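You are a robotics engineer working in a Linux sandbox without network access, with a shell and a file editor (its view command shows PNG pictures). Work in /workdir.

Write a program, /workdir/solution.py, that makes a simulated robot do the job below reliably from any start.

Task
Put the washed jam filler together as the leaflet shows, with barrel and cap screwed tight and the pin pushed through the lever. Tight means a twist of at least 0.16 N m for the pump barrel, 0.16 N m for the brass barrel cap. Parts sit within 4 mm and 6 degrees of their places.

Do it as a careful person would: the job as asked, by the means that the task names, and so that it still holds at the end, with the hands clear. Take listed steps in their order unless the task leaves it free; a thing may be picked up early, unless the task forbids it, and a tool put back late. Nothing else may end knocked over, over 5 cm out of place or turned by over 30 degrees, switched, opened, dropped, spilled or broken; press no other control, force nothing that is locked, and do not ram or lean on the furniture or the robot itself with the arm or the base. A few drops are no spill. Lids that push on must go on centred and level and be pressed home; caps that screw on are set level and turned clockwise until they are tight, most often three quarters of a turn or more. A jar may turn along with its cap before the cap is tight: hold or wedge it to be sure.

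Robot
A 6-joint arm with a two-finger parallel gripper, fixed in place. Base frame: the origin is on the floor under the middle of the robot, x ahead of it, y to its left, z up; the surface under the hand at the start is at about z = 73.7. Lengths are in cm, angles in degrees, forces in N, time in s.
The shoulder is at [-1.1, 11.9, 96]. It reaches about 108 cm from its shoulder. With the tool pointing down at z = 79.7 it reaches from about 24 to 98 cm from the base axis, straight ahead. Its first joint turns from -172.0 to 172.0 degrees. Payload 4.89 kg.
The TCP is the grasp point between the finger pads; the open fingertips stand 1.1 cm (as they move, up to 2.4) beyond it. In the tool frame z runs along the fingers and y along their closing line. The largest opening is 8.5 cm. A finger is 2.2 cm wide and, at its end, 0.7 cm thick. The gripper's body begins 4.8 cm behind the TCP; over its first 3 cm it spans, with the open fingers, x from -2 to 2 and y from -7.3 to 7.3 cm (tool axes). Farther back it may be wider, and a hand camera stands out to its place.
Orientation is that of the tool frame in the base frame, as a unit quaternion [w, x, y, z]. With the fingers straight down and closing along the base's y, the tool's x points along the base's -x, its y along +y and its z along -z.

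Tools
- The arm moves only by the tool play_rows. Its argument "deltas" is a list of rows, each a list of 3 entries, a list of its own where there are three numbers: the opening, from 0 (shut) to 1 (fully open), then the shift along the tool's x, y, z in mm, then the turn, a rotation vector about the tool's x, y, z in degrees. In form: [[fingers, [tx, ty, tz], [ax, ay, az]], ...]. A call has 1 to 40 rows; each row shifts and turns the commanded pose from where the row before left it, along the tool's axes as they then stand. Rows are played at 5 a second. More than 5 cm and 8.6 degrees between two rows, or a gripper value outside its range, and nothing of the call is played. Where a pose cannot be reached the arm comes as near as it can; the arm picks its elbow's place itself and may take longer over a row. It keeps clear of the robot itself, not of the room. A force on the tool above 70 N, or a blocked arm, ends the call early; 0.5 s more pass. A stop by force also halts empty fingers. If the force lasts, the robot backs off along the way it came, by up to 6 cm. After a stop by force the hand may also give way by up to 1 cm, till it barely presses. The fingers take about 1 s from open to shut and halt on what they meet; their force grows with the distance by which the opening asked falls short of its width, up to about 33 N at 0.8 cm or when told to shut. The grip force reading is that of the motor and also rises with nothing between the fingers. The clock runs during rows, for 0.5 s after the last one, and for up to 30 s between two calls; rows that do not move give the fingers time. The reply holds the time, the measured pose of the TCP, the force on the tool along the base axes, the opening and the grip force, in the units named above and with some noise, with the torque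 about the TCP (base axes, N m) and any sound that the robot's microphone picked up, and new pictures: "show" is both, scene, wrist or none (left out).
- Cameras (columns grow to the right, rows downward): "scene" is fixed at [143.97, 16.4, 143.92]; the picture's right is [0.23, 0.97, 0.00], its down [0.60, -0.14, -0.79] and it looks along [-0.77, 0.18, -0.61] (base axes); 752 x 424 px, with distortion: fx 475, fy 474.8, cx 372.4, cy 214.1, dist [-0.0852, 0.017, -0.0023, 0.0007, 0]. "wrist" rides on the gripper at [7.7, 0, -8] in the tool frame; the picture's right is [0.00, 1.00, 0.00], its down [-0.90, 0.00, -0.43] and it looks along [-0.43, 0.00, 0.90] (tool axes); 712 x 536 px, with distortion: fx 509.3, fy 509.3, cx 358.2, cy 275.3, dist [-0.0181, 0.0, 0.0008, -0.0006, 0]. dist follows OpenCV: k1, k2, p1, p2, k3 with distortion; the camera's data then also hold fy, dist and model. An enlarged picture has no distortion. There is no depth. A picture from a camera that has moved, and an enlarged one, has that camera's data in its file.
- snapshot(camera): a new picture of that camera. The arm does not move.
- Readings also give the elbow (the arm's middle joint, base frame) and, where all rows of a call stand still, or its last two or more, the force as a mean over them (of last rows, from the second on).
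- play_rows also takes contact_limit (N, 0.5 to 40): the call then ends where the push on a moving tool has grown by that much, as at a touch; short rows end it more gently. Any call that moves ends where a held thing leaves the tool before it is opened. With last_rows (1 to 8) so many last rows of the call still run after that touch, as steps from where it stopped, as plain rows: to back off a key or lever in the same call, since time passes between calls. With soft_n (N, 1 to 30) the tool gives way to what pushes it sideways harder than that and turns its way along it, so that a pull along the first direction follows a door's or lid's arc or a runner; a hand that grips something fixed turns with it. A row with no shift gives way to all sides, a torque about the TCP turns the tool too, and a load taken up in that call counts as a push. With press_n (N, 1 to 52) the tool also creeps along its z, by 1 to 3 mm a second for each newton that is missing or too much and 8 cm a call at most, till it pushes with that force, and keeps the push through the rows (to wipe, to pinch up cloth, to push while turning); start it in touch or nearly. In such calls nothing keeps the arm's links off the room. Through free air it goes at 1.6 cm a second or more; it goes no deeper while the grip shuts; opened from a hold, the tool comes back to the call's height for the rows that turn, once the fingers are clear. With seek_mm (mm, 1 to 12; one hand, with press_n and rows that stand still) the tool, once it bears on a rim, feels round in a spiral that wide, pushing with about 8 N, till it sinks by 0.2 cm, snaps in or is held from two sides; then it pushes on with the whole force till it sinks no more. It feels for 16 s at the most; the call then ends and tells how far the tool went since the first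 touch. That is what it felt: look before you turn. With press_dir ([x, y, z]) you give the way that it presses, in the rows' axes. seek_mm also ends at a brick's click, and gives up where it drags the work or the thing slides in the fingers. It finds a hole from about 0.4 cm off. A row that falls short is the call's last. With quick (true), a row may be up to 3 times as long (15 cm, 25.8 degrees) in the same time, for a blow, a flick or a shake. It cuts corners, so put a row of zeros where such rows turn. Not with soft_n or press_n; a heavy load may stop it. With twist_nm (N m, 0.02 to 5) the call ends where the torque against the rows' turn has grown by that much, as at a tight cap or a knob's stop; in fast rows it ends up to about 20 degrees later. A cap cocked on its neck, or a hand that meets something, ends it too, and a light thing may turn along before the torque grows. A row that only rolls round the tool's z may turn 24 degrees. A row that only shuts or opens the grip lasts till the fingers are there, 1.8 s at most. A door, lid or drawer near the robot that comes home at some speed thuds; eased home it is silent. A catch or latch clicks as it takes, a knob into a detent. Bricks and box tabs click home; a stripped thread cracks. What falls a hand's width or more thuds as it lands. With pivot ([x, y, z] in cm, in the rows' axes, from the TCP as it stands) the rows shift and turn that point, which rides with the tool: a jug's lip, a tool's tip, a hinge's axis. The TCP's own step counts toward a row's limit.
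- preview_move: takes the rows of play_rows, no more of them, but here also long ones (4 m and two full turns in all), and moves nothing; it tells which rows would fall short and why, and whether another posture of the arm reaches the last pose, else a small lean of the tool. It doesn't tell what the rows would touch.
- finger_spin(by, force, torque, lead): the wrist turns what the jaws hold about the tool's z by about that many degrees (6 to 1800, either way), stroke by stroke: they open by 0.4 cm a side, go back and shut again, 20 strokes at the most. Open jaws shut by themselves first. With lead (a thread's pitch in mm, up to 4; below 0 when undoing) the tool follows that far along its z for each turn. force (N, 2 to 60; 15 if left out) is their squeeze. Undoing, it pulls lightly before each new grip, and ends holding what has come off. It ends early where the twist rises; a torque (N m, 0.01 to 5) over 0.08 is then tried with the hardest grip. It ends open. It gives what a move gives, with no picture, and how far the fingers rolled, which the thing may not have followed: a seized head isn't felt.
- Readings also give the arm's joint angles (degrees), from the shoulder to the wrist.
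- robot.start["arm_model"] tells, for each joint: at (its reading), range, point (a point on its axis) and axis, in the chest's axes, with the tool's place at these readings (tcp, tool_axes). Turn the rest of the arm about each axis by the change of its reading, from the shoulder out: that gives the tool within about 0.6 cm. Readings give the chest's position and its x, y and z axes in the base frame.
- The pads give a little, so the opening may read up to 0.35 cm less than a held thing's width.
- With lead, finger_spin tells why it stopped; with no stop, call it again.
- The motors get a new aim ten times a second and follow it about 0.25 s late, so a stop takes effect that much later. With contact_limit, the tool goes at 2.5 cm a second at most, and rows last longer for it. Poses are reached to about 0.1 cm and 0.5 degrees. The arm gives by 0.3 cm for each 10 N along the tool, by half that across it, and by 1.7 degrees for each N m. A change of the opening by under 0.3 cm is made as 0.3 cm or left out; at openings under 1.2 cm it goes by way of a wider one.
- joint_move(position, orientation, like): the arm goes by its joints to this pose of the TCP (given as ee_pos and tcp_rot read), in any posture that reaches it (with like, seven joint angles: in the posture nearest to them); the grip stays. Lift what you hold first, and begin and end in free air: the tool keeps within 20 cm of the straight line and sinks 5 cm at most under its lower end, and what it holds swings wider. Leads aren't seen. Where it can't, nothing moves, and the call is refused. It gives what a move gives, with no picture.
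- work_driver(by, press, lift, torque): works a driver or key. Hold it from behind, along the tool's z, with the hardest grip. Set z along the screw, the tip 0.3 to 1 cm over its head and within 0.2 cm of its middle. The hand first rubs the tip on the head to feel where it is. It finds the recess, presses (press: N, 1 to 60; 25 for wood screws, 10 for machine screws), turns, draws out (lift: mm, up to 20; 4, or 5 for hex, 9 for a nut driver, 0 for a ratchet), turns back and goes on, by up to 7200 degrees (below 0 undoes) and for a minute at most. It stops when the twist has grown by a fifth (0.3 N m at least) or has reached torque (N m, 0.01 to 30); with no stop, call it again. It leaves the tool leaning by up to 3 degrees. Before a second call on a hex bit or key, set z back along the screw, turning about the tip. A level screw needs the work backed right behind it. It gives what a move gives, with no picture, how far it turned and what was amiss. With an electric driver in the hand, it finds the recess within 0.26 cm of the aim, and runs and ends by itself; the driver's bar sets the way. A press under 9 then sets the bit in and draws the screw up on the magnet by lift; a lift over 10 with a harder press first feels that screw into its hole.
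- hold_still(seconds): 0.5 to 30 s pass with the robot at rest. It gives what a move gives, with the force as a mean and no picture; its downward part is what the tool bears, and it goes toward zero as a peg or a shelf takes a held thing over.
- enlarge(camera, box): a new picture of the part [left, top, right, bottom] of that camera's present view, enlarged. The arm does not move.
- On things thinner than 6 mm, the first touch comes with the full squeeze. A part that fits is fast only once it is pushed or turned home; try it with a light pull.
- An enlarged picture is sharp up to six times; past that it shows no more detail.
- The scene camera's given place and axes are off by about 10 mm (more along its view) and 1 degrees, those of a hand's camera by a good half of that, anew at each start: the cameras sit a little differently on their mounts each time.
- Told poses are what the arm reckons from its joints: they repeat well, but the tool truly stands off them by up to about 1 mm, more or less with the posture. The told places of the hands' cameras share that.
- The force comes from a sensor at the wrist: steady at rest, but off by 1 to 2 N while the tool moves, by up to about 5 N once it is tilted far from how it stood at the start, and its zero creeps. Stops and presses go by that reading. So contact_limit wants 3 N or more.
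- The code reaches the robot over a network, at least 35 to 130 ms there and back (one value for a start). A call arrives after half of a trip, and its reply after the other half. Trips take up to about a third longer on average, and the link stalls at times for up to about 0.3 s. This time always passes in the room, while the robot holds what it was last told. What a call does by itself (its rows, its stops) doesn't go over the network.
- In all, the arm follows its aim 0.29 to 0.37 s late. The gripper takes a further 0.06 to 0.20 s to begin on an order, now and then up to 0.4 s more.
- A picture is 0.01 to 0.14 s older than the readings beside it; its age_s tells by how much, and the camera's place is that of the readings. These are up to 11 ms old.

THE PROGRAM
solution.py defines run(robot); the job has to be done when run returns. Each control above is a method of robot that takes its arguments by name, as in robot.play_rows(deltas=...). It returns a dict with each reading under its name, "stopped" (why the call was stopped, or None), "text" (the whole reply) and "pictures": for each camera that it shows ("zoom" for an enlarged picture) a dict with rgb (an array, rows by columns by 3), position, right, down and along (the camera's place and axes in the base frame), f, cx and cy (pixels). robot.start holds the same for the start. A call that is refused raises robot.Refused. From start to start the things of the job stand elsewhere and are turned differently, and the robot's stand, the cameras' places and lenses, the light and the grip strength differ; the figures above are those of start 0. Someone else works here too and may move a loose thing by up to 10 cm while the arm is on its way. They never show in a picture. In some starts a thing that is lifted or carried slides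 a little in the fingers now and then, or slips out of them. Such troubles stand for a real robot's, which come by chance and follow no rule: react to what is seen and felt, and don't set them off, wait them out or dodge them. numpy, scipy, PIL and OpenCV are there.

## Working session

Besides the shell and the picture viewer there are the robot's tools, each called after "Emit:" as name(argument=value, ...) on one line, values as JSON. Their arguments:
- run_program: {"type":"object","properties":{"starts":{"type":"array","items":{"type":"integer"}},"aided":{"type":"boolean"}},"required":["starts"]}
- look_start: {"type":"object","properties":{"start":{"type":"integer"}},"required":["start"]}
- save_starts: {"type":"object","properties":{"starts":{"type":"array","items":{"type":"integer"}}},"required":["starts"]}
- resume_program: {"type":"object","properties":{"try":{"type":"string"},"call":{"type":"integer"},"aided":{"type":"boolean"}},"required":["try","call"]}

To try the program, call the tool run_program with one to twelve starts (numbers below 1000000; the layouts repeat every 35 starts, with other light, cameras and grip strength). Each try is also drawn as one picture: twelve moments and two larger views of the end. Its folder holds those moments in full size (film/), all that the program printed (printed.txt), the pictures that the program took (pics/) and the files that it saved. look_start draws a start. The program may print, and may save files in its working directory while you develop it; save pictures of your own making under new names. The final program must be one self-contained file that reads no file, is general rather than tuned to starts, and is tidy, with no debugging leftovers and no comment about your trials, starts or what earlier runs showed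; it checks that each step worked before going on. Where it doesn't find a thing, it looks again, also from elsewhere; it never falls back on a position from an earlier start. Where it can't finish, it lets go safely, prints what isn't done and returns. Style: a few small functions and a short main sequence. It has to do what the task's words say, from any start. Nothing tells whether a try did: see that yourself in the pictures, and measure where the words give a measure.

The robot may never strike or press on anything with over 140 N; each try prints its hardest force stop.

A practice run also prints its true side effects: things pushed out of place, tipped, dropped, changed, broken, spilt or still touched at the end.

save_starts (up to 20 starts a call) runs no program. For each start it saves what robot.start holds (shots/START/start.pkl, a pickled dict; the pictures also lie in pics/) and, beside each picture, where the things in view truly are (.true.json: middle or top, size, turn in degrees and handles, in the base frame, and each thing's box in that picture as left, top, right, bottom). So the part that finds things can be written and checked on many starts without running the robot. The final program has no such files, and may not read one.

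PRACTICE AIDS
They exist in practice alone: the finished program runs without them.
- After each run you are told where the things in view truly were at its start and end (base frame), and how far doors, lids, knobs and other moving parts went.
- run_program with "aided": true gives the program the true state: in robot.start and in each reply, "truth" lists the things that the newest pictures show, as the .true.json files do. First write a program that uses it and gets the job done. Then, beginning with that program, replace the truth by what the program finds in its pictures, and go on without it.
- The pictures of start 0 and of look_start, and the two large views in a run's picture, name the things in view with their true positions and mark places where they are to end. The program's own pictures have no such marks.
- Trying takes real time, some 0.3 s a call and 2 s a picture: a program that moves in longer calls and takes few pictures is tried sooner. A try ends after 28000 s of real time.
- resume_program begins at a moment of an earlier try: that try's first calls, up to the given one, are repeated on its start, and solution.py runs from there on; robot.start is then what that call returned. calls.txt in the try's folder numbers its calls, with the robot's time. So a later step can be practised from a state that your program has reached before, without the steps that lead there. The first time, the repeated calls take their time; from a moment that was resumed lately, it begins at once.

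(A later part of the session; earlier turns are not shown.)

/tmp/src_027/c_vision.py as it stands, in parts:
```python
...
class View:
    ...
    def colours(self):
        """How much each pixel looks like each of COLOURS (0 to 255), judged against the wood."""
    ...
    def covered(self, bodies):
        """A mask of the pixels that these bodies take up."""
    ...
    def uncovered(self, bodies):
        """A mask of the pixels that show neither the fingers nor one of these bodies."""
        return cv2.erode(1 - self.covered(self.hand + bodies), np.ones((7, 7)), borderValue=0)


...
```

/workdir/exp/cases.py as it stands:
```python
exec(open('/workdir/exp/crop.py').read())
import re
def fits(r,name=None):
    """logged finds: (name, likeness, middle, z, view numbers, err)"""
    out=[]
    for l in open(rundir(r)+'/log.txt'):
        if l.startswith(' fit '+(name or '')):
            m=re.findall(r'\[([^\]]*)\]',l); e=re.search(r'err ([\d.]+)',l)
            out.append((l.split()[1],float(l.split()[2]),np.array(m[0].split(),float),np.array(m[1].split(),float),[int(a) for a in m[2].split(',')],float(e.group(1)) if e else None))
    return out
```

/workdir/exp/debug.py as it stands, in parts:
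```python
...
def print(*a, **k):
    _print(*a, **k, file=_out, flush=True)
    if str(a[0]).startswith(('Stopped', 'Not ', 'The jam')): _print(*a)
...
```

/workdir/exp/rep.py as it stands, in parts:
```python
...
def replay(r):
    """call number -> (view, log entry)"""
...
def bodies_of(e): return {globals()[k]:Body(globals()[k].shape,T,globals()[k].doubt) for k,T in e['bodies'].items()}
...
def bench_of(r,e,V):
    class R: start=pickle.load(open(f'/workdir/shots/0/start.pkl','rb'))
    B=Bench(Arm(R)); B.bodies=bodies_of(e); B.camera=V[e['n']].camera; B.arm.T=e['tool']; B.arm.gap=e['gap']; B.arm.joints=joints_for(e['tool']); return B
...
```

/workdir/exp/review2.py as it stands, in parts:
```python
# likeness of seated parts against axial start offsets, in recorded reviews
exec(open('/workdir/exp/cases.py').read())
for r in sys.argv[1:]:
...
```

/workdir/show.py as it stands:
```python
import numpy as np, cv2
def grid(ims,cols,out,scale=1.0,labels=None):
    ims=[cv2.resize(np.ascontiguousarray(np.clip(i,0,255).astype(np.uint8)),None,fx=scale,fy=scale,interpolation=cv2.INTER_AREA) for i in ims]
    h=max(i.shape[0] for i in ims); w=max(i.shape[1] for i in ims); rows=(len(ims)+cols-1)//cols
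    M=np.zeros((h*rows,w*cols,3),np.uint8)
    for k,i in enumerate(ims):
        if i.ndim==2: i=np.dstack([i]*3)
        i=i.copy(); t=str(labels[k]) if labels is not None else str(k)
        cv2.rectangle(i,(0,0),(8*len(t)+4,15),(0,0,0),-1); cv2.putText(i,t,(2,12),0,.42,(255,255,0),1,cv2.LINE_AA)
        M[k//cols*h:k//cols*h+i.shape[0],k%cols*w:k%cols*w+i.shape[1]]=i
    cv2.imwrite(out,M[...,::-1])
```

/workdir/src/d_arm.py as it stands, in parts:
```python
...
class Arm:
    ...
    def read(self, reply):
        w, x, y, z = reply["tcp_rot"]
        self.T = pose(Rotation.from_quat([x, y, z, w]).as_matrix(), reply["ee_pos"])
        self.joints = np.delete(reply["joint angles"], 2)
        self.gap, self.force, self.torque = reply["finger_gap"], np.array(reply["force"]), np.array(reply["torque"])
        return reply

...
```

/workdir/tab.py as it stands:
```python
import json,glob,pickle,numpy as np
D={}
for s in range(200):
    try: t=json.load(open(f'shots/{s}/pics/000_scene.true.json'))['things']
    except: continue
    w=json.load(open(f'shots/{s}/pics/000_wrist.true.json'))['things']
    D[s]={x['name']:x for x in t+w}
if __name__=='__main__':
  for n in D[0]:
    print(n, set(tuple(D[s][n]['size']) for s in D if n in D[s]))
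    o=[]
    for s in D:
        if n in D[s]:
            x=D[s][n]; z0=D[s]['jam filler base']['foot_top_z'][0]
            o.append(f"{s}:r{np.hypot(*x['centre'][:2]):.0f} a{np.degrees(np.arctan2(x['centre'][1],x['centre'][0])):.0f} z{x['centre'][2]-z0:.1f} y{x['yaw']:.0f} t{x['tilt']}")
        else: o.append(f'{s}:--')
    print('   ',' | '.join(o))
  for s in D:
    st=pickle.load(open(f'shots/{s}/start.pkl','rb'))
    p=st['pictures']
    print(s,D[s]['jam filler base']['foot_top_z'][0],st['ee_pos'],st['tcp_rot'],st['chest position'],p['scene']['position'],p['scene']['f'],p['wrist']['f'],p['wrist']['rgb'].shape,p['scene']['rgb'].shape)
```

```bash
cd /workdir && cat exp/crop.py; cat exp/rep.py; grep " fit " runs/025_start46/log.txt | head -40 | cut -c1-200; grep " fit " runs/025_start97/log.txt | head -32 | cut -c1-200
```

```text
__name__='x'
exec(open('/workdir/exp/rep.py').read())
def crop(v,b,size=380,others=(),raw=False,rad=None,mid=None):
    c=apply(v.to_lens(b),b.shape.middle if mid is None else mid); r=v.f*(rad or b.shape.radius*1.1)/c[2]; u=v.pixels(c); k=size/2/r
    M=np.array([[k,0,size/2-k*u[0]],[0,k,size/2-k*u[1]]]); im=cv2.warpAffine(v.rgb,M,(size,size),flags=cv2.INTER_CUBIC)
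    for s in [] if raw else sight([b],[v],.1,others):
        Q,m,bb=s.match(.03)
        for p,w in zip(v.pixels(Q)@M[:,:2].T+M[:,2],bb): cv2.circle(im,tuple(np.round(p*16).astype(int)),9,(0,255,255) if w>.35 else (255,0,255),-1,cv2.LINE_AA,4)
    return im
exec(open('/workdir/exp/dev.py').read())
def rundir(r): return glob.glob(f'/workdir/runs/{r}')[0]
def replay(r):
    """call number -> (view, log entry)"""
    L=pickle.load(open(rundir(r)+'/log.pkl','rb')); cam=Body(None,L[-1]['camera'],[.6]*3+[.4]*3); cam.prior=np.eye(4)
    class Lazy(dict):
        def __missing__(s,n):
            e=E[n]; s[n]=View(load(F[sorted(E).index(n)]),cam,e['tool'],e['gap']); s[n].n=n; return s[n]
    F=sorted(glob.glob(rundir(r)+'/pics/*_zoom.png'),key=lambda f:int(f.split('/')[-1].split('_')[0]))
    E={e['n']:e for e in L}
    return Lazy(),E
def bodies_of(e): return {globals()[k]:Body(globals()[k].shape,T,globals()[k].doubt) for k,T in e['bodies'].items()}
def held_of(e): return [] if e['held'] is None else [Body(globals()[e['part']].shape,e['held'],on_tool=True)]
def bench_of(r,e,V):
    class R: start=pickle.load(open(f'/workdir/shots/0/start.pkl','rb'))
    B=Bench(Arm(R)); B.bodies=bodies_of(e); B.camera=V[e['n']].camera; B.arm.T=e['tool']; B.arm.gap=e['gap']; B.arm.joints=joints_for(e['tool']); return B
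if __name__=='__main__' and len(sys.argv)>2:
    V,E=replay(sys.argv[1]); ims=[]; ns=[int(a) for a in sys.argv[3:]]; keys=sorted(E)
    for n in ns:
        e=E[abs(n)]; nxt=E[keys[min(keys.index(abs(n))+1,len(keys)-1)]]
        bs=[b for t,b in bodies_of(nxt if e['held'] is None and nxt['held'] is None else e).items() if t is not table]+held_of(e)
        ims.append(draw(V[n],bs,1,bs) if n>0 else V[-n].rgb)
    grid(ims,min(3,len(ims)),'/workdir/v/a.png',float(sys.argv[2]),[str(n) for n in ns])
 fit base 0.79 [23.89 65.23 82.75] z[-0.01 -0.    1.  ] [3, 5, 7, 9, 11, 13, 15, 17, 19, 21]   [] 8s
 fit leaflet 0.68 [-5.06 35.5  86.95] z[-0.01 -0.    1.  ] [3, 5, 7, 9, 11, 13, 15, 17, 19, 21]   [] 3s
 fit rack 0.81 [51.   72.86 75.04] z[-0.   -0.01  1.  ] [3, 5, 7, 9, 11, 13, 15, 17, 19, 21]   [] 4s
 fit hopper 0.84 [35.61 37.05 79.59] z[ 0. -0.  1.] [3, 5, 7, 9, 11, 13, 15, 17, 19, 21]   [0.13] 3s
 fit stand 0.90 [41.68 54.6  74.32] z[-0. -0.  1.] [3, 5, 7, 9, 11, 13, 15, 17, 19, 21]   [0.06] 1s
 fit lid 0.92 [61.77 39.87 75.35] z[0. 0. 1.] [3, 5, 7, 9, 11, 13, 15, 17, 19, 21]   [0.14] 1s
 fit cap 0.83 [-15.39  76.21  74.5 ] z[-0.  0.  1.] [3, 5, 7, 9, 11, 13, 15, 17, 19, 21]   [0.13, 0.12] 1s
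 fit pan 0.83 [ 8.29 60.84 74.48] z[-0.   -0.01  1.  ] [3, 5, 7, 9, 11, 13, 15, 17, 19, 21]   [] 3s
 fit valve 0.86 [ 0.78 73.23 75.3 ] z[-0. -0.  1.] [3, 5, 7, 9, 11, 13, 15, 17, 19, 21]   [0.09] 1s
 fit lever 0.90 [56.41 63.9  74.54] z[1.   0.09 0.01] [3, 5, 7, 9, 11, 13, 15, 17, 19, 21]   [] 4s
 fit pin 0.76 [49.02 82.98 74.34] z[-0.95 -0.31  0.05] [3, 5, 7, 9, 11, 13, 15, 17, 19, 21]   [] 2s
 fit piston 0.90 [-3.36 61.48 76.45] z[-0.  0.  1.] [3, 5, 7, 9, 11, 13, 15, 17, 19, 21]   [0.25] 2s
 fit barrel 0.27 [-13.57  84.87  76.12] z[ 1.    0.04 -0.  ] [3, 5, 7, 9, 11, 13, 15, 17, 19, 21]   [0.19] 2s
 fit nozzle 0.28 [-12.15  51.31  76.37] z[ 0.7  -0.69  0.18] [3, 5, 7, 9, 11, 13, 15, 17, 19, 21]   [] 2s
 fit spring 0.19 [84.58 74.69 75.51] z[-0. -0.  1.] [3, 5, 7, 9, 11, 13, 15, 17, 19, 21]   [0.17] 1s
 fit nozzle 0.33 [-12.23  51.18  77.26] z[-0.72  0.69 -0.02] [39, 41]   [0.17] 1s
 fit nozzle 0.28 [-12.16  51.15  77.29] z[-0.71  0.71 -0.02] [43, 45, 47]   [] 1s
 fit nozzle 0.21 [-12.96  53.03  76.84] z[ 0.68 -0.73 -0.04] [49, 51, 53]   [] 1s
 fit nozzle 0.16 [20.82 61.82 78.14] z[-0.15 -0.74 -0.66] [55, 57, 59] sifted  [np.float64(0.14), np.float64(0.08)] 7s
 fit nozzle 0.20 [-13.67  52.53  75.54] z[-0.77  0.6   0.23] [61, 63]   [] 1s
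 fit nozzle 0.27 [-12.79  53.56  75.5 ] z[ 0.7  -0.72  0.02] [65, 67, 69]   [] 1s
 fit nozzle 0.62 [35.32 67.56 74.72] z[0.12 0.99 0.  ] [71, 73]   [np.float64(0.21)] 1s
 fit nozzle 0.77 [35.28 67.47 74.8 ] z[ 0.12  0.99 -0.  ] [75, 77, 79]   [np.float64(0.26)] 1s
 fit spring 0.22 [84.76 58.87 75.52] z[-0.  0.  1.] [81, 83]   [0.17] 1s
 fit spring 0.16 [84.99 72.73 75.57] z[0. 0. 1.] [85, 87, 89]   [0.14] 1s
 fit spring 0.39 [84.94 62.51 75.37] z[-0.97 -0.04 -0.22] [91, 93, 95]   [np.float64(0.19)] 1s
 fit spring 0.33 [22.11 64.96 78.78] z[-0.1   0.28 -0.96] [97, 99, 101] sifted  [np.float64(0.1), np.float64(0.05)] 6s
 fit spring 0.30 [85.15 63.52 75.03] z[-0.99 -0.04 -0.15] [103, 105]   [] 1s
 fit spring 0.33 [85.17 63.31 75.1 ] z[-0.99 -0.04 -0.13] [107, 109, 111]   [np.float64(0.22)] 2s
 fit spring 0.50 [ 7.81 74.06 75.74] z[ 0.07 -0.11  0.99] [113, 115]   [np.float64(0.43), np.float64(0.25)] 1s
 fit spring 0.85 [ 7.67 74.13 75.42] z[ 0.03 -0.03  1.  ] [117, 119, 121]   [np.float64(0.2), np.float64(0.16)] 2s
 fit barrel 0.23 [-25.06  86.01  76.18] z[-0.04  1.    0.  ] [123, 125]   [0.22, 0.14] 1s
 fit barrel 0.25 [-25.17  86.13  75.99] z[ 0.02 -1.   -0.01] [127, 129, 131]   [0.2] 1s
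 fit barrel 0.18 [35.48 71.94 78.84] z[-0.12 -0.07 -0.99] [133, 135, 137]   [np.float64(0.13), np.float64(0.11)] 2s
 fit barrel 0.10 [21.47 66.8  76.32] z[-0.14  0.98 -0.14] [139, 141, 143] sifted  [np.float64(0.08), np.float64(0.06)] 7s
 fit barrel 0.25 [40.8  56.73 77.82] z[-0.06  0.03 -1.  ] [145, 147]   [np.float64(0.16), np.float64(0.15)] 2s
 fit barrel 0.20 [39.39 54.75 77.86] z[-0.07 -0.3   0.95] [149, 151, 153]   [np.float64(0.17), np.float64(0.14)] 2s
 fit barrel 0.21 [43.44 67.84 77.38] z[ 0.02  0.2  -0.98] [155, 157, 159, 161, 163, 165, 167, 169, 171, 173]   [np.float64(0.2), np.float64(0.18)] 3s
 fit barrel 0.18 [42.46 77.44 78.65] z[-0.04 -0.13  0.99] [175, 177]   [np.float64(0.16), np.float64(0.16)] 2s
 fit barrel 0.24 [34.91 87.03 77.24] z[-0.07  0.13 -0.99] [179, 181, 183]   [np.float64(0.11)] 3s
 fit base 0.75 [30.6  81.13 84.17] z[ 0.   -0.01  1.  ] [3, 5, 7, 9, 11, 13, 15, 17, 19, 21]   [] 9s
 fit leaflet 0.60 [ 0.74 49.53 88.26] z[ 0. -0.  1.] [3, 5, 7, 9, 11, 13, 15, 17, 19, 21]   [] 3s
 fit rack 0.75 [55.81 85.8  76.4 ] z[-0.   -0.01  1.  ] [3, 5, 7, 9, 11, 13, 15, 17, 19, 21]   [] 5s
 fit hopper 0.92 [46.31 64.72 81.51] z[ 0. -0.  1.] [3, 5, 7, 9, 11, 13, 15, 17, 19, 21]   [] 3s
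 fit stand 0.13 [50.3  85.36 75.76] z[-0. -0.  1.] [3, 5, 7, 9, 11, 13, 15, 17, 19, 21]   [0.12, 0.06] 2s
 fit lid 1.02 [67.66 67.7  76.75] z[0. 0. 1.] [3, 5, 7, 9, 11, 13, 15, 17, 19, 21]   [] 1s
 fit cap 0.83 [-9.39 76.65 75.81] z[-0.  0.  1.] [3, 5, 7, 9, 11, 13, 15, 17, 19, 21]   [0.03] 1s
 fit pan 0.76 [-4.45 66.08 75.84] z[-0.  0.  1.] [3, 5, 7, 9, 11, 13, 15, 17, 19, 21]   [] 2s
 fit valve 0.84 [16.06 64.22 76.65] z[-0. -0.  1.] [3, 5, 7, 9, 11, 13, 15, 17, 19, 21]   [0.03] 1s
 fit lever 0.78 [56.01 63.02 76.  ] z[-0.02 -1.    0.01] [3, 5, 7, 9, 11, 13, 15, 17, 19, 21]   [0.34] 4s
 fit pin 0.67 [70.38 80.61 75.97] z[-0.42  0.9  -0.09] [3, 5, 7, 9, 11, 13, 15, 17, 19, 21]   [] 2s
 fit piston 0.83 [ 7.19 76.7  77.77] z[ 0. -0.  1.] [3, 5, 7, 9, 11, 13, 15, 17, 19, 21]   [0.23] 2s
 fit barrel 0.68 [ 5.97 67.77 77.42] z[ 0.67 -0.74 -0.  ] [3, 5, 7, 9, 11, 13, 15, 17, 19, 21]   [] 2s
 fit nozzle 0.35 [-4.81 98.16 78.33] z[ 1.    0.01 -0.01] [3, 5, 7, 9, 11, 13, 15, 17, 19, 21]   [0.33] 1s
 fit spring 0.83 [27.99 58.4  76.88] z[-0. -0.  1.] [3, 5, 7, 9, 11, 13, 15, 17, 19, 21]   [0.24, 0.15] 1s
 fit pan 0.84 [-4.38 66.06 75.87] z[-0.  0.  1.] [39, 41]   [] 1s
 fit pan 0.51 [-4.48 66.12 76.06] z[0.16 0.   0.99] [44] True 
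 fit pan 0.87 [-4.45 66.15 76.16] z[ 0.13 -0.1   0.99] [46] True 
 fit nozzle 0.29 [-4.67 99.34 75.42] z[-1.    0.01 -0.04] [64, 66]   [0.21, 0.19] 1s
 fit nozzle 0.29 [-5.29 98.64 76.25] z[-0.98  0.11 -0.18] [68, 70, 72]   [0.28] 1s
 fit nozzle 0.26 [-2.37 99.1  75.62] z[ 0.99  0.09 -0.15] [74, 76, 78]   [np.float64(0.21)] 1s
 fit nozzle 0.11 [27.95 80.96 79.  ] z[-0.1   0.6   0.79] [80, 82, 84] sifted  [np.float64(0.07), np.float64(0.06)] 6s
 fit nozzle 0.25 [ 3.11 98.66 76.17] z[ 1.   -0.04 -0.02] [86, 88]   [np.float64(0.24)] 1s
 fit nozzle 0.24 [ 2.94 99.19 75.5 ] z[-0.98  0.1  -0.17] [90, 92, 94]   [np.float64(0.14)] 1s
 fit nozzle 0.28 [ 8.25 99.13 75.48] z[-0.99  0.05 -0.09] [96, 98]   [np.float64(0.25)] 1s
 fit nozzle 0.29 [22.12 98.25 76.37] z[-1.   -0.08  0.05] [100, 102, 104]   [np.float64(0.19)] 1s
 fit nozzle 0.25 [17.11 99.04 75.57] z[ 1.    0.02 -0.08] [106, 108, 110, 112, 114, 116, 118, 120, 122, 124]   [np.float64(0.1)] 2s
 fit nozzle 0.25 [19.41 98.59 76.1 ] z[-0.97 -0.15  0.17] [126, 128]   [np.float64(0.19)] 1s
 fit nozzle 0.30 [22.06 99.4  76.08] z[-0.99 -0.1   0.13] [130, 132, 134]   [] 1s
 fit nozzle 0.65 [49.67 79.3  76.93] z[-0.91  0.41  0.05] [136, 138, 140, 142, 144, 146, 148, 150, 152, 154]   [np.float64(0.34)] 3s
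 fit nozzle 0.71 [49.78 79.43 76.69] z[-0.91  0.42  0.  ] [156, 158]   [np.float64(0.17)] 1s
 fit nozzle 0.80 [49.75 79.45 76.69] z[-0.91  0.42  0.  ] [161] True 
```

```bash
cd /workdir && cat exp/dev.py | head -60; python3 exp/rep.py 025_start46 .62 -3 -5 -7 -9 -11 -13 -15 -17 -19 -21; grep " fit barrel" runs/025_start46/log.txt | cut -c1-180
```

```text
import glob as _g
exec(compile(''.join(open(f).read() for f in sorted(_g.glob('/workdir/src/[a-z]_*.py'))),'/workdir/built.py','exec'))
open('/workdir/built.py','w').write(''.join(open(f).read() for f in sorted(_g.glob('/workdir/src/[a-z]_*.py'))))
import pickle, json, glob, sys, time
sys.path.insert(0,'/workdir')
from show import grid
from tab import D
np.set_printoptions(precision=2,suppress=True,linewidth=170)
def load(f):
    p=json.load(open(f.replace('.png','.json'))); p['rgb']=cv2.imread(f)[...,::-1].copy(); return p
def draw(v,bodies,up=1,others=()):
    im=cv2.resize(v.rgb,None,fx=up,fy=up,interpolation=cv2.INTER_CUBIC)
    for s in sight(bodies,[v],.1,others):
        Q,m,b=s.match(.03)
        for u,bb in zip(v.px(Q) if 0 else v.pixels(Q),b): cv2.circle(im,tuple(np.round(((u+.5)*up-.5)*16).astype(int)),14,(0,255,255) if bb>.35 else (255,0,255),-1,cv2.LINE_AA,4)
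    return im
TN=dict(pan='black drip pan',nozzle='filling nozzle',valve='red valve',spring='pump spring',barrel='pump barrel',piston='white piston',cap='brass barrel cap',lever='pump lever',pin='pivot pin',hopper='jam hopper',lid='orange hopper lid',base='jam filler base',leaflet='jam filler leaflet',rack='green drying rack',stand='green hopper stand')
def calibrated(s,run='007'):
    pics=pickle.load(open(f'runs/{run}_start{s}/survey.pkl','rb'))[2]
    cam=Body(None,np.eye(4),[.6]*3+[.3]*3); views=[View(p,cam,8.5) for p in pics[:-1]]
    mean=View(dict(pics[0],rgb=np.mean([p['rgb'] for p in pics[:-1]],0).astype(np.uint8)),cam); hand=Body(fingers(8.5),np.eye(4),on_tool=True); res=[]
    for x,y in itertools.product((-.5,0,.5),(-.7,0,.7)):
        cam.T=shift(x,y,0); res.append((fit([hand],[mean],(.8,.4,.15,.06),free=[cam]),cam.T))
    q,cam.T=max(res,key=lambda r:r[0])
    t=D[s][TN['base']]; base=Body(BASE,shift(t['centre'][:2],t['foot_top_z'][0])@turn(Z,t['yaw'])@shift(2,.35,0),(1,1,1,.05,.05,3))
    for reach in (.6,.3,.12):
        ss=sight([base],views,reach,())+sight([hand],[mean],reach,())
        for sh in (.5,.35,.25,.18,.18): adjust(ss,[base,cam],reach*sh)
    return views,cam,base,pics[-1]
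def tune(make,p,steps,cases,tol=.1,rounds=2):
    """coordinate search of shape parameters; cases=[(body,views)]"""
    p=list(p)
    def sc(p):
        sh=make(*p); tot=0
        for b,vs in cases:
            b.shape=sh; tot+=np.mean(np.concatenate([s.match(tol)[2] for s in sight([b],vs,tol*3,())]))
        return tot/len(cases)
    for r in range(rounds):
        best=sc(p)
        for k,st in enumerate(steps):
            p0=p[k]
            for d in (-3,-2,-1,1,2,3):
                q=list(p); q[k]=p0+d*st/2**r; x=sc(q)
                if x>best: best,p=x,q
        sc(p)
        print(np.round(p,2),round(best,3),[round(fit([b],vs,(tol*5,tol*2)),2) for b,vs in cases],flush=True)
    return p
 fit barrel 0.27 [-13.57  84.87  76.12] z[ 1.    0.04 -0.  ] [3, 5, 7, 9, 11, 13, 15, 17, 19, 21]   [0.19] 2s
 fit barrel 0.23 [-25.06  86.01  76.18] z[-0.04  1.    0.  ] [123, 125]   [0.22, 0.14] 1s
 fit barrel 0.25 [-25.17  86.13  75.99] z[ 0.02 -1.   -0.01] [127, 129, 131]   [0.2] 1s
 fit barrel 0.18 [35.48 71.94 78.84] z[-0.12 -0.07 -0.99] [133, 135, 137]   [np.float64(0.13), np.float64(0.11)] 2s
 fit barrel 0.10 [21.47 66.8  76.32] z[-0.14  0.98 -0.14] [139, 141, 143] sifted  [np.float64(0.08), np.float64(0.06)] 7s
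 fit barrel 0.25 [40.8  56.73 77.82] z[-0.06  0.03 -1.  ] [145, 147]   [np.float64(0.16), np.float64(0.15)] 2s
 fit barrel 0.20 [39.39 54.75 77.86] z[-0.07 -0.3   0.95] [149, 151, 153]   [np.float64(0.17), np.float64(0.14)] 2s
 fit barrel 0.21 [43.44 67.84 77.38] z[ 0.02  0.2  -0.98] [155, 157, 159, 161, 163, 165, 167, 169, 171, 173]   [np.float64(0.2), np.float64(0.18)] 3s
 fit barrel 0.18 [42.46 77.44 78.65] z[-0.04 -0.13  0.99] [175, 177]   [np.float64(0.16), np.float64(0.16)] 2s
 fit barrel 0.24 [34.91 87.03 77.24] z[-0.07  0.13 -0.99] [179, 181, 183]   [np.float64(0.11)] 3s
 fit barrel 0.29 [43.75 77.68 76.57] z[0.99 0.08 0.08] [185, 187]   [np.float64(0.2), np.float64(0.17)] 2s
 fit barrel 0.18 [43.85 77.36 76.06] z[-0.11  0.99 -0.09] [189, 191, 193]   [np.float64(0.16), np.float64(0.15)] 3s
 fit barrel 0.67 [-12.82  51.97  75.98] z[-0.68  0.73  0.  ] [195, 197, 199, 201, 203, 205, 207, 209, 211, 213]   [np.float64(0.21), np.float64(0.18)] 4s
 fit barrel 0.75 [-12.74  51.96  76.1 ] z[-0.68  0.73 -0.01] [215, 217]   [] 2s
 fit barrel 0.78 [-12.76  51.97  76.12] z[-0.68  0.73 -0.  ] [378, 380]   [] 1s
 fit barrel 0.84 [-12.79  51.97  75.98] z[-0.68  0.73  0.05] [383] True 
 fit barrel 0.70 [-12.95  52.17  76.16] z[-0.68  0.73 -0.02] [385] True 
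 fit barrel 0.69 [-18.28  60.49  77.15] z[0.   0.01 1.  ] [397, 399]   [0.14, 0.07] 1s
 fit barrel 0.73 [-18.31  60.6   76.89] z[-0.   -0.01  1.  ] [402] True 
 fit barrel 0.76 [-18.3   60.66  76.92] z[-0.    0.02  1.  ] [404] True 
 fit barrel 0.49 [21.75 64.82 83.53] z[0.01 0.01 1.  ] [416] True 
 fit barrel 0.60 [21.77 64.87 83.63] z[0.01 0.02 1.  ] [418] True 
```

View /workdir/v/a.png

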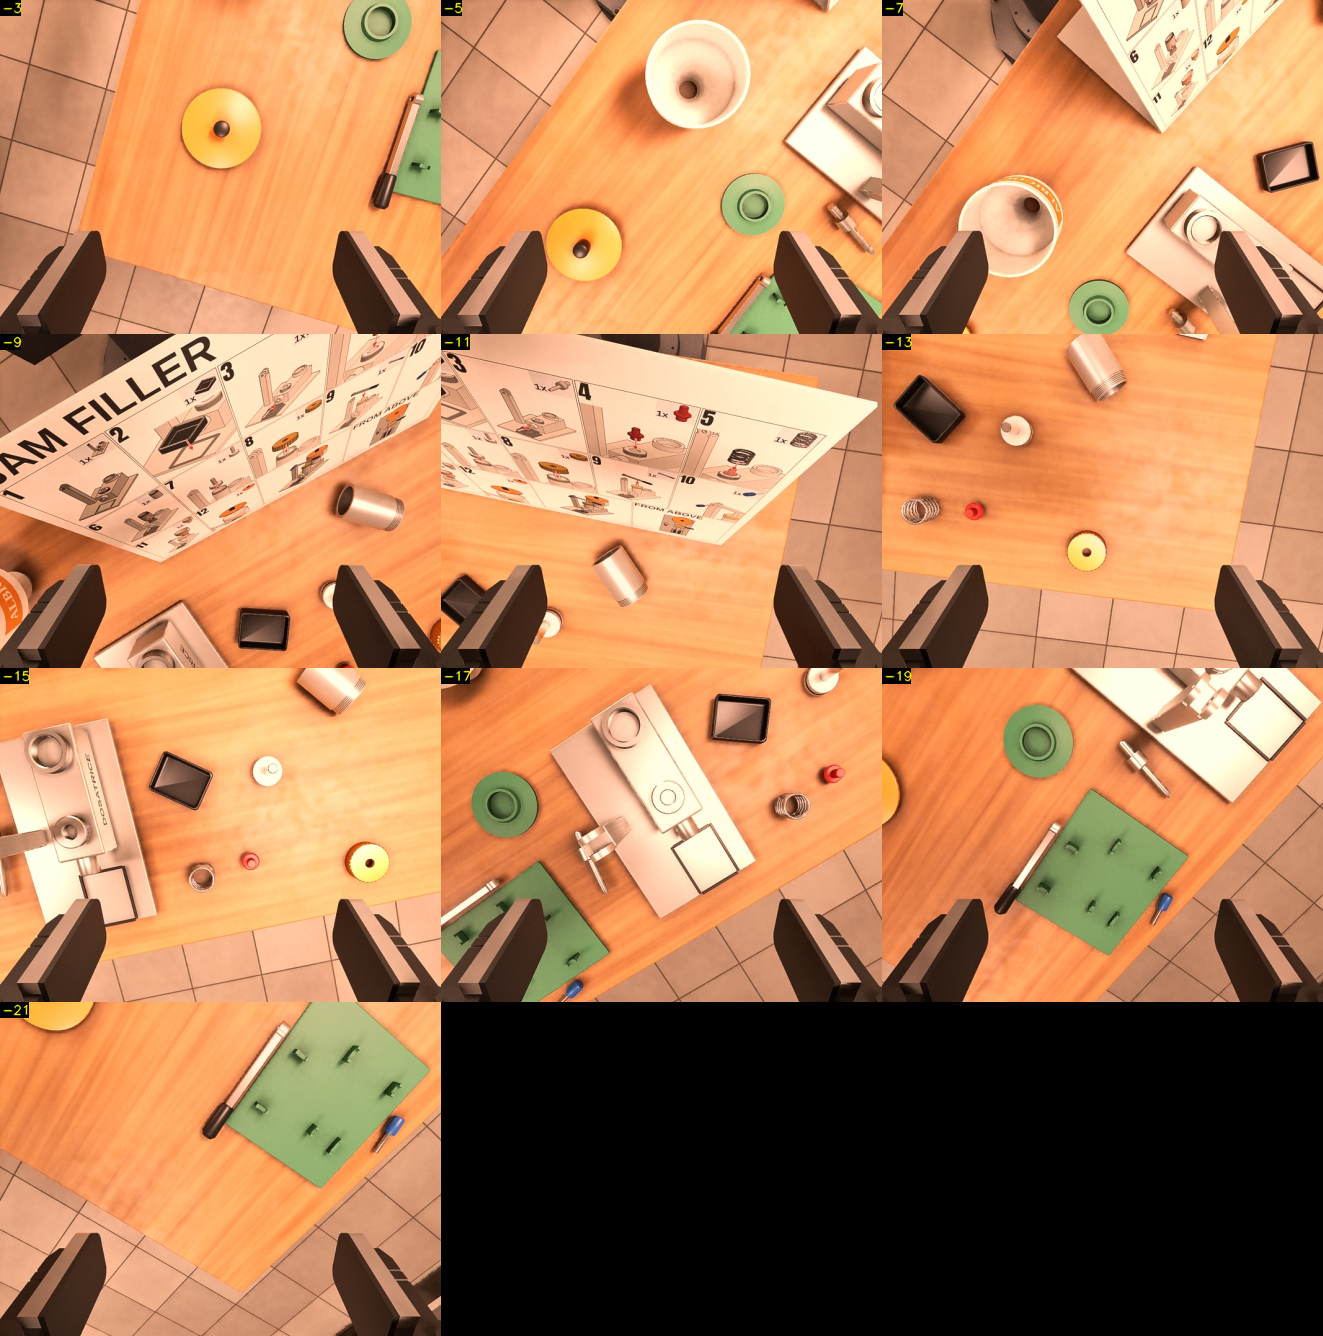

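```bash
cd /workdir && cat > exp/c46.py <<'E'
exec(open('/workdir/exp/cases.py').read())
ims=[];lab=[]
for r,ns in (('025_start46',(13,15,19)),('025_start97',(15,17,19))):
    V,E=replay(r); B=bench_of(r,E[39],V); print(B.bodies[table].T)
    for n in ns:
        v=V[n]; m=v.covered([B.bodies[table]])
        im=v.rgb.copy(); im[m==0]//=2
        ims+=[im,np.dstack([v.colours[...,0]]*3),np.dstack([v.colours[...,-1]]*3)]; lab+=[str(n),'steel','ground']
grid(ims,3,'/workdir/v/a.png',.55,lab)
E
python3 exp/c46.py
```

```text
[[-0.98 -0.17  0.   25.13]
 [ 0.17 -0.98  0.   59.03]
 [ 0.    0.    1.   73.71]
 [ 0.    0.    0.    1.  ]]
[[-1.   -0.02  0.   31.71]
 [ 0.02 -1.    0.   68.96]
 [ 0.    0.    1.   75.01]
 [ 0.    0.    0.    1.  ]]
```

View /workdir/v/a.png

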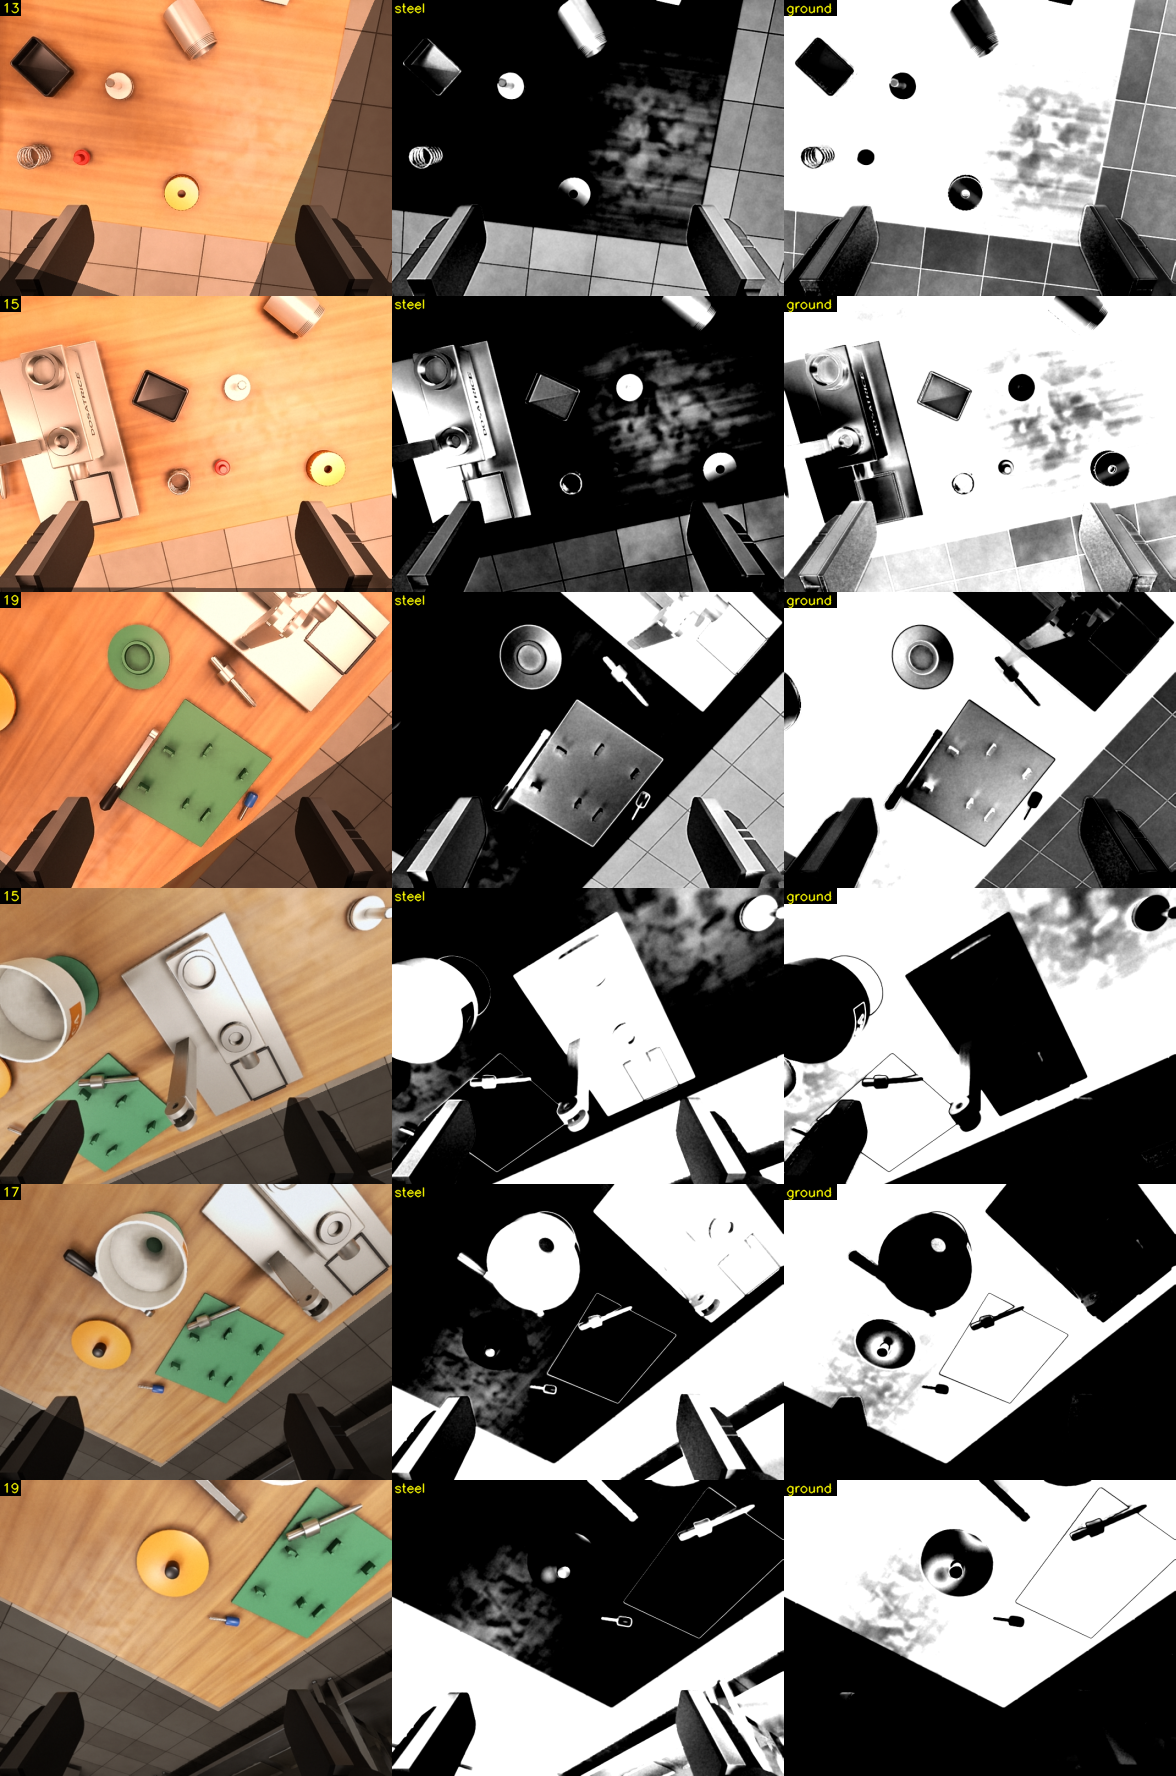

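```bash
cd /workdir && nproc && ls runs/*/log.pkl | sed 's/runs.//; s/.log.pkl//' | tr '\n' ' '; ls shots | sort -n | tr '\n' ' '; cat > exp/cstat.py <<'E'
exec(open('/workdir/exp/cases.py').read())
seen={}
for f in sorted(glob.glob('/workdir/runs/*/log.pkl')):
    r=f.split('/')[-2]
    L=open(f[:-3]+'txt').read()
    if ' fit spring' in L and ' fit leaflet' in L: seen[int(r.split('start')[1])]=r
print(list(seen.values()))
for s,r in sorted(seen.items()):
    V,E=replay(r); ns=fits(r,'base')[0][4]; e=[E[n] for n in sorted(E) if 'spring' in E[n]['bodies']][0]
    Bs=bodies_of(e); acc=collections.defaultdict(list)
    for n in ns:
        v=V[n]; rgb=cv2.GaussianBlur(v.rgb.astype(np.float32),(0,0),.8); wg=np.dstack([-np.diff(np.log(rgb+8),axis=2),rgb.max(2)/255])
        for t in (table,base,leaflet,rack,lid):
            m=cv2.erode(v.covered([Bs[t]]),np.ones((15,15)))*v.uncovered([b for k,b in Bs.items() if k not in (t,table)])
            acc[t.name].append(wg[m>0][::20])
        acc['fing'].append(wg[cv2.erode(v.covered(v.hand),np.ones((31,31)))>0][::20])
    T=Bs[table].T
    print(r,f'table {T[0,3]:.0f} {T[1,3]:.0f} {(np.degrees(np.arctan2(T[1,0],T[0,0]))+90)%180-90:.0f}',*[f'{k[:4]}{np.median(np.vstack(a),0)}' for k,a in acc.items()],flush=True)
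E
python3 exp/cstat.py
```

```text
2
008_start0 008_start15 009_start0 010_start0 011_start0 012_start0 013_start0 013_start2 013_start4 015_start8 016_start0 016_start2 016_start4 017_start0 017_start18 017_start4 017_start8 018_start1 018_start10 018_start12 018_start14 018_start16 018_start3 018_start5 018_start8 019_start10 019_start11 019_start13 019_start15 019_start17 019_start6 019_start7 019_start9 020_start14 020_start37 020_start38 020_start39 020_start40 020_start45 020_start47 020_start49 020_start51 020_start53 020_start54 022_start71 022_start76 022_start77 022_start78 022_start82 022_start84 023_start20 023_start21 023_start22 023_start23 023_start24 023_start25 023_start26 023_start27 025_start117 025_start46 025_start62 025_start97 026_start97 027_start97 0 1 2 3 4 5 6 7 8 9 10 11 12 13 14 15 16 17 18 19 20 21 22 23 24 25 26 27 62 97 132 167 Traceback (most recent call last):
  File "/workdir/exp/cstat.py", line 5, in <module>
    L=open(f[:-3]+'txt').read()
      ~~~~^^^^^^^^^^^^^^
FileNotFoundError: [Errno 2] No such file or directory: '/workdir/runs/008_start0/log.txt'
```

```bash
cd /workdir && sed -i "s#glob.glob('/workdir/runs/\*/log.pkl')):#glob.glob('/workdir/runs/*/log.pkl'))[9:]:#" exp/cstat.py && python3 exp/cstat.py
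```

```text
['018_start8', '017_start0', '016_start2', '017_start4', '017_start18', '018_start1', '018_start12', '020_start14', '018_start16', '018_start3', '018_start5', '019_start10', '019_start11', '019_start13', '019_start15', '019_start17', '019_start6', '019_start7', '019_start9', '020_start37', '020_start38', '020_start39', '020_start40', '020_start45', '020_start47', '020_start49', '020_start51', '020_start53', '020_start54', '022_start71', '022_start76', '022_start77', '022_start78', '022_start82', '022_start84', '023_start20', '023_start21', '023_start22', '023_start23', '023_start24', '023_start25', '023_start26', '023_start27', '025_start117', '025_start46', '025_start62', '025_start97']
017_start0 table 62 28 -50 tabl[0.3  0.43 0.86] base[0.07 0.09 0.86] leaf[0.07 0.1  0.92] dryi[-0.38  0.36  0.63] lid[0.3  0.87 1.  ] fing[0.15 0.17 0.17]
018_start1 table 75 -44 84 tabl[0.27 0.45 0.86] base[0.07 0.11 0.8 ] leaf[0.03 0.08 0.93] dryi[-0.31  0.33  0.65] lid[0.25 0.82 1.  ] fing[0.17 0.21 0.17]
016_start2 table 32 56 0 tabl[0.24 0.38 0.89] base[0.05 0.06 0.94] leaf[0.06 0.08 0.91] dryi[-0.39  0.31  0.72] lid[0.22 0.7  1.  ] fing[0.11 0.15 0.23]
018_start3 table 19 62 5 tabl[0.25 0.37 0.95] base[0.04 0.05 0.93] leaf[0.03 0.07 0.97] dryi[-0.37  0.3   0.72] lid[0.11 0.65 1.  ] fing[0.14 0.14 0.24]
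017_start4 table 25 50 -3 tabl[0.23 0.39 0.99] base[0.03 0.06 0.98] leaf[0.   0.02 1.  ] dryi[-0.38  0.32  0.77] lid[0.11 0.7  1.  ] fing[0.16 0.17 0.21]
018_start5 table 34 50 -7 tabl[0.18 0.25 0.85] base[-0.   -0.02  0.88] leaf[ 0.   -0.02  0.87] dryi[-0.44  0.18  0.76] lid[0.15 0.55 0.99] fing[0.07 0.04 0.17]
019_start6 table 54 29 -49 tabl[0.23 0.38 0.81] base[0.02 0.05 0.79] leaf[0.02 0.06 0.85] dryi[-0.43  0.31  0.6 ] lid[0.27 0.81 0.97] fing[0.11 0.15 0.18]
019_start7 table 23 67 -6 tabl[0.24 0.4  0.93] base[0.05 0.08 0.92] leaf[0.03 0.08 0.97] dryi[-0.41  0.34  0.74] lid[0.19 0.75 1.  ] fing[0.16 0.2  0.18]
018_start8 table 34 52 -4 tabl[0.27 0.37 0.92] base[0.05 0.03 0.97] leaf[0.06 0.04 0.95] dryi[-0.38  0.29  0.67] lid[0.24 0.73 1.  ] fing[0.17 0.13 0.21]
019_start9 table 20 68 0 tabl[0.23 0.36 0.89] base[0.04 0.05 0.85] leaf[0.05 0.07 0.89] dryi[-0.44  0.3   0.7 ] lid[0.2  0.66 1.  ] fing[0.14 0.17 0.15]
019_start10 table 51 37 -39 tabl[0.34 0.4  0.78] base[0.11 0.07 0.79] leaf[0.12 0.08 0.91] dryi[-0.34  0.34  0.57] lid[0.39 0.83 0.95] fing[0.2  0.14 0.17]
019_start11 table 24 54 2 tabl[0.29 0.35 0.77] base[0.06 0.03 0.77] leaf[0.07 0.04 0.87] dryi[-0.39  0.28  0.58] lid[0.35 0.75 0.96] fing[0.15 0.09 0.16]
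018_start12 table 38 58 -6 tabl[0.28 0.42 0.83] base[0.06 0.08 0.84] leaf[0.06 0.08 0.89] dryi[-0.39  0.36  0.66] lid[0.28 0.75 0.98] fing[0.16 0.17 0.18]
019_start13 table 61 27 -42 tabl[0.23 0.38 0.88] base[0.02 0.05 0.9 ] leaf[0.02 0.06 0.95] dryi[-0.43  0.32  0.68] lid[0.2  0.76 0.99] fing[0.13 0.16 0.17]
020_start14 table 29 63 -1 tabl[0.21 0.36 0.82] base[0.01 0.02 0.84] leaf[0.   0.03 0.94] dryi[-0.44  0.29  0.69] lid[0.22 0.7  0.93] fing[0.11 0.12 0.2 ]
019_start15 table 54 26 -49 tabl[0.3  0.42 0.76] base[0.06 0.09 0.77] leaf[0.07 0.09 0.85] dryi[-0.38  0.36  0.56] lid[0.35 0.79 0.94] fing[0.15 0.19 0.14]
018_start16 table 23 63 -1 tabl[0.3  0.43 0.88] base[0.08 0.1  0.86] leaf[0.08 0.11 0.93] dryi[-0.4   0.39  0.63] lid[0.33 0.83 1.  ] fing[0.16 0.2  0.19]
019_start17 table 20 60 0 tabl[0.24 0.38 0.8 ] base[0.04 0.06 0.78] leaf[0.04 0.07 0.88] dryi[-0.4   0.32  0.61] lid[0.26 0.76 0.93] fing[0.16 0.18 0.17]
017_start18 table 32 53 -2 tabl[0.23 0.38 0.71] base[0.01 0.04 0.74] leaf[0.01 0.05 0.77] dryi[-0.48  0.34  0.54] lid[0.26 0.77 0.81] fing[0.12 0.16 0.16]
023_start20 table 67 23 -44 tabl[0.24 0.4  0.87] base[0.03 0.07 0.87] leaf[0.04 0.07 0.93] dryi[-0.46  0.35  0.59] lid[0.25 0.77 0.99] fing[0.11 0.11 0.19]
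023_start21 table 59 22 -43 tabl[0.29 0.42 0.7 ] base[0.05 0.08 0.71] leaf[0.07 0.11 0.73] dryi[-0.43  0.37  0.5 ] lid[0.31 0.77 0.84] fing[0.15 0.17 0.14]
023_start22 table 65 28 -52 tabl[0.26 0.41 0.78] base[0.04 0.08 0.79] leaf[0.05 0.1  0.86] dryi[-0.44  0.35  0.62] lid[0.31 0.8  0.96] fing[0.09 0.16 0.18]
023_start23 table 63 34 -42 tabl[0.25 0.37 0.82] base[0.05 0.05 0.81] leaf[0.05 0.06 0.88] dryi[-0.43  0.33  0.62] lid[0.29 0.74 0.96] fing[0.17 0.16 0.15]
023_start24 table 53 30 -47 tabl[0.28 0.41 0.94] base[0.08 0.08 0.95] leaf[0.05 0.09 0.99] dryi[-0.33  0.34  0.69] lid[0.23 0.72 1.  ] fing[0.14 0.15 0.27]
023_start25 table 23 56 4 tabl[0.23 0.33 0.81] base[0.03 0.03 0.79] leaf[0.04 0.04 0.85] dryi[-0.45  0.27  0.61] lid[0.24 0.69 0.94] fing[0.11 0.11 0.17]
023_start26 table 14 55 6 tabl[0.27 0.39 0.86] base[0.06 0.06 0.88] leaf[0.06 0.07 0.88] dryi[-0.34  0.3   0.7 ] lid[0.25 0.71 1.  ] fing[0.15 0.15 0.22]
023_start27 table 30 68 0 tabl[0.26 0.33 0.85] base[0.05 0.03 0.81] leaf[0.06 0.04 0.91] dryi[-0.46  0.29  0.7 ] lid[0.24 0.74 1.  ] fing[0.16 0.12 0.16]
020_start37 table 32 56 0 tabl[0.23 0.37 0.83] base[0.04 0.05 0.83] leaf[0.04 0.06 0.84] dryi[-0.39  0.31  0.63] lid[0.23 0.67 0.91] fing[0.12 0.12 0.2 ]
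020_start38 table 18 62 5 tabl[0.27 0.43 0.79] base[0.07 0.09 0.78] leaf[0.07 0.1  0.84] dryi[-0.36  0.36  0.6 ] lid[0.29 0.82 0.95] fing[0.14 0.18 0.19]
020_start39 table 25 50 -3 tabl[0.3  0.43 0.71] base[0.04 0.08 0.77] leaf[0.05 0.09 0.79] dryi[-0.42  0.36  0.52] lid[0.38 0.89 0.86] fing[0.11 0.15 0.16]
020_start40 table 34 50 -7 tabl[0.29 0.41 0.79] base[0.06 0.08 0.79] leaf[0.06 0.08 0.81] dryi[-0.4   0.35  0.62] lid[0.34 0.81 0.99] fing[0.16 0.17 0.16]
020_start45 table 52 36 -39 tabl[0.28 0.39 0.93] base[0.05 0.06 0.98] leaf[0.08 0.08 0.92] dryi[-0.37  0.33  0.71] lid[0.23 0.81 1.  ] fing[0.19 0.17 0.21]
025_start46 table 25 59 -10 tabl[0.38 0.49 1.  ] base[0.16 0.17 1.  ] leaf[0.18 0.18 1.  ] dryi[-0.15  0.43  0.66] lid[0.26 0.8  1.  ] fing[0.38 0.28 0.28]
020_start47 table 38 58 -6 tabl[0.28 0.39 0.87] base[0.09 0.08 0.87] leaf[0.1  0.09 0.92] dryi[-0.34  0.32  0.71] lid[0.24 0.63 0.95] fing[0.2  0.17 0.19]
020_start49 table 28 64 0 tabl[0.21 0.39 0.81] base[0.02 0.07 0.8 ] leaf[0.02 0.07 0.84] dryi[-0.41  0.33  0.68] lid[0.19 0.63 0.92] fing[0.11 0.19 0.18]
020_start51 table 23 64 -2 tabl[0.22 0.37 0.77] base[0.02 0.05 0.77] leaf[0.03 0.06 0.8 ] dryi[-0.43  0.3   0.66] lid[0.27 0.79 0.91] fing[0.11 0.14 0.18]
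020_start53 table 32 54 -2 tabl[0.3  0.37 0.8 ] base[0.04 0.04 0.83] leaf[0.06 0.05 0.86] dryi[-0.4   0.3   0.64] lid[0.31 0.8  1.  ] fing[0.12 0.1  0.16]
020_start54 table 33 62 -4 tabl[0.23 0.37 0.9 ] base[0.02 0.04 0.85] leaf[0.01 0.04 0.96] dryi[-0.42  0.3   0.67] lid[0.2  0.74 1.  ] fing[0.12 0.13 0.2 ]
025_start62 table 32 68 0 tabl[0.27 0.37 0.8 ] base[0.07 0.05 0.79] leaf[0.08 0.07 0.76] dryi[-0.42  0.32  0.69] lid[0.26 0.73 0.96] fing[0.2  0.17 0.15]
022_start71 table 51 -72 39 tabl[0.31 0.46 0.89] base[0.09 0.12 0.79] leaf[0.03 0.08 0.99] dryi[-0.33  0.34  0.62] lid[0.26 0.9  1.  ] fing[0.18 0.2  0.19]
022_start76 table 54 29 -49 tabl[0.27 0.39 0.83] base[0.05 0.05 0.87] leaf[0.05 0.07 0.87] dryi[-0.39  0.32  0.66] lid[0.28 0.78 1.  ] fing[0.15 0.15 0.18]
022_start77 table 23 67 -5 tabl[0.27 0.43 0.7 ] base[0.05 0.09 0.7 ] leaf[0.05 0.09 0.76] dryi[-0.38  0.37  0.53] lid[0.28 0.79 0.81] fing[0.13 0.18 0.15]
022_start78 table 33 52 -4 tabl[0.23 0.37 0.9 ] base[0.04 0.05 0.92] leaf[0.04 0.06 0.94] dryi[-0.38  0.31  0.7 ] lid[0.19 0.62 0.97] fing[0.16 0.17 0.2 ]
022_start82 table 38 58 -6 tabl[0.2  0.38 0.86] base[0.01 0.05 0.85] leaf[0.   0.04 0.96] dryi[-0.42  0.31  0.73] lid[0.15 0.64 0.99] fing[0.13 0.16 0.2 ]
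022_start84 table 28 64 0 tabl[0.26 0.41 0.82] base[0.05 0.08 0.78] leaf[0.05 0.08 0.92] dryi[-0.41  0.36  0.64] lid[0.29 0.77 0.93] fing[0.17 0.19 0.16]
025_start97 table 32 69 -1 tabl[0.26 0.38 0.78] base[0.05 0.05 0.75] leaf[0.05 0.05 0.86] dryi[-0.44  0.33  0.62] lid[0.28 0.76 0.91] fing[0.17 0.17 0.16]
025_start117 table 38 58 -6 tabl[0.25 0.37 0.86] base[0.03 0.05 0.84] leaf[0.03 0.05 0.95] dryi[-0.43  0.3   0.69] lid[0.24 0.77 1.  ] fing[0.09 0.13 0.17]
```

Emit:
save_starts(starts=[350,351,352,353,354,355,356,357,358,359,360,361,362,363,364,365,366,367,368,369])

```text
shots/350: start.pkl, pics/000_scene.true.json, pics/000_wrist.true.json
shots/351: start.pkl, pics/000_scene.true.json, pics/000_wrist.true.json
shots/352: start.pkl, pics/000_scene.true.json, pics/000_wrist.true.json
shots/353: start.pkl, pics/000_scene.true.json, pics/000_wrist.true.json
shots/354: start.pkl, pics/000_scene.true.json, pics/000_wrist.true.json
shots/355: start.pkl, pics/000_scene.true.json, pics/000_wrist.true.json
shots/356: start.pkl, pics/000_scene.true.json, pics/000_wrist.true.json
shots/357: start.pkl, pics/000_scene.true.json, pics/000_wrist.true.json
shots/358: start.pkl, pics/000_scene.true.json, pics/000_wrist.true.json
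shots/359: start.pkl, pics/000_scene.true.json, pics/000_wrist.true.json
shots/360: start.pkl, pics/000_scene.true.json, pics/000_wrist.true.json
shots/361: start.pkl, pics/000_scene.true.json, pics/000_wrist.true.json
shots/362: start.pkl, pics/000_scene.true.json, pics/000_wrist.true.json
shots/363: start.pkl, pics/000_scene.true.json, pics/000_wrist.true.json
shots/364: start.pkl, pics/000_scene.true.json, pics/000_wrist.true.json
shots/365: start.pkl, pics/000_scene.true.json, pics/000_wrist.true.json
shots/366: start.pkl, pics/000_scene.true.json, pics/000_wrist.true.json
shots/367: start.pkl, pics/000_scene.true.json, pics/000_wrist.true.json
shots/368: start.pkl, pics/000_scene.true.json, pics/000_wrist.true.json
shots/369: start.pkl, pics/000_scene.true.json, pics/000_wrist.true.json
```

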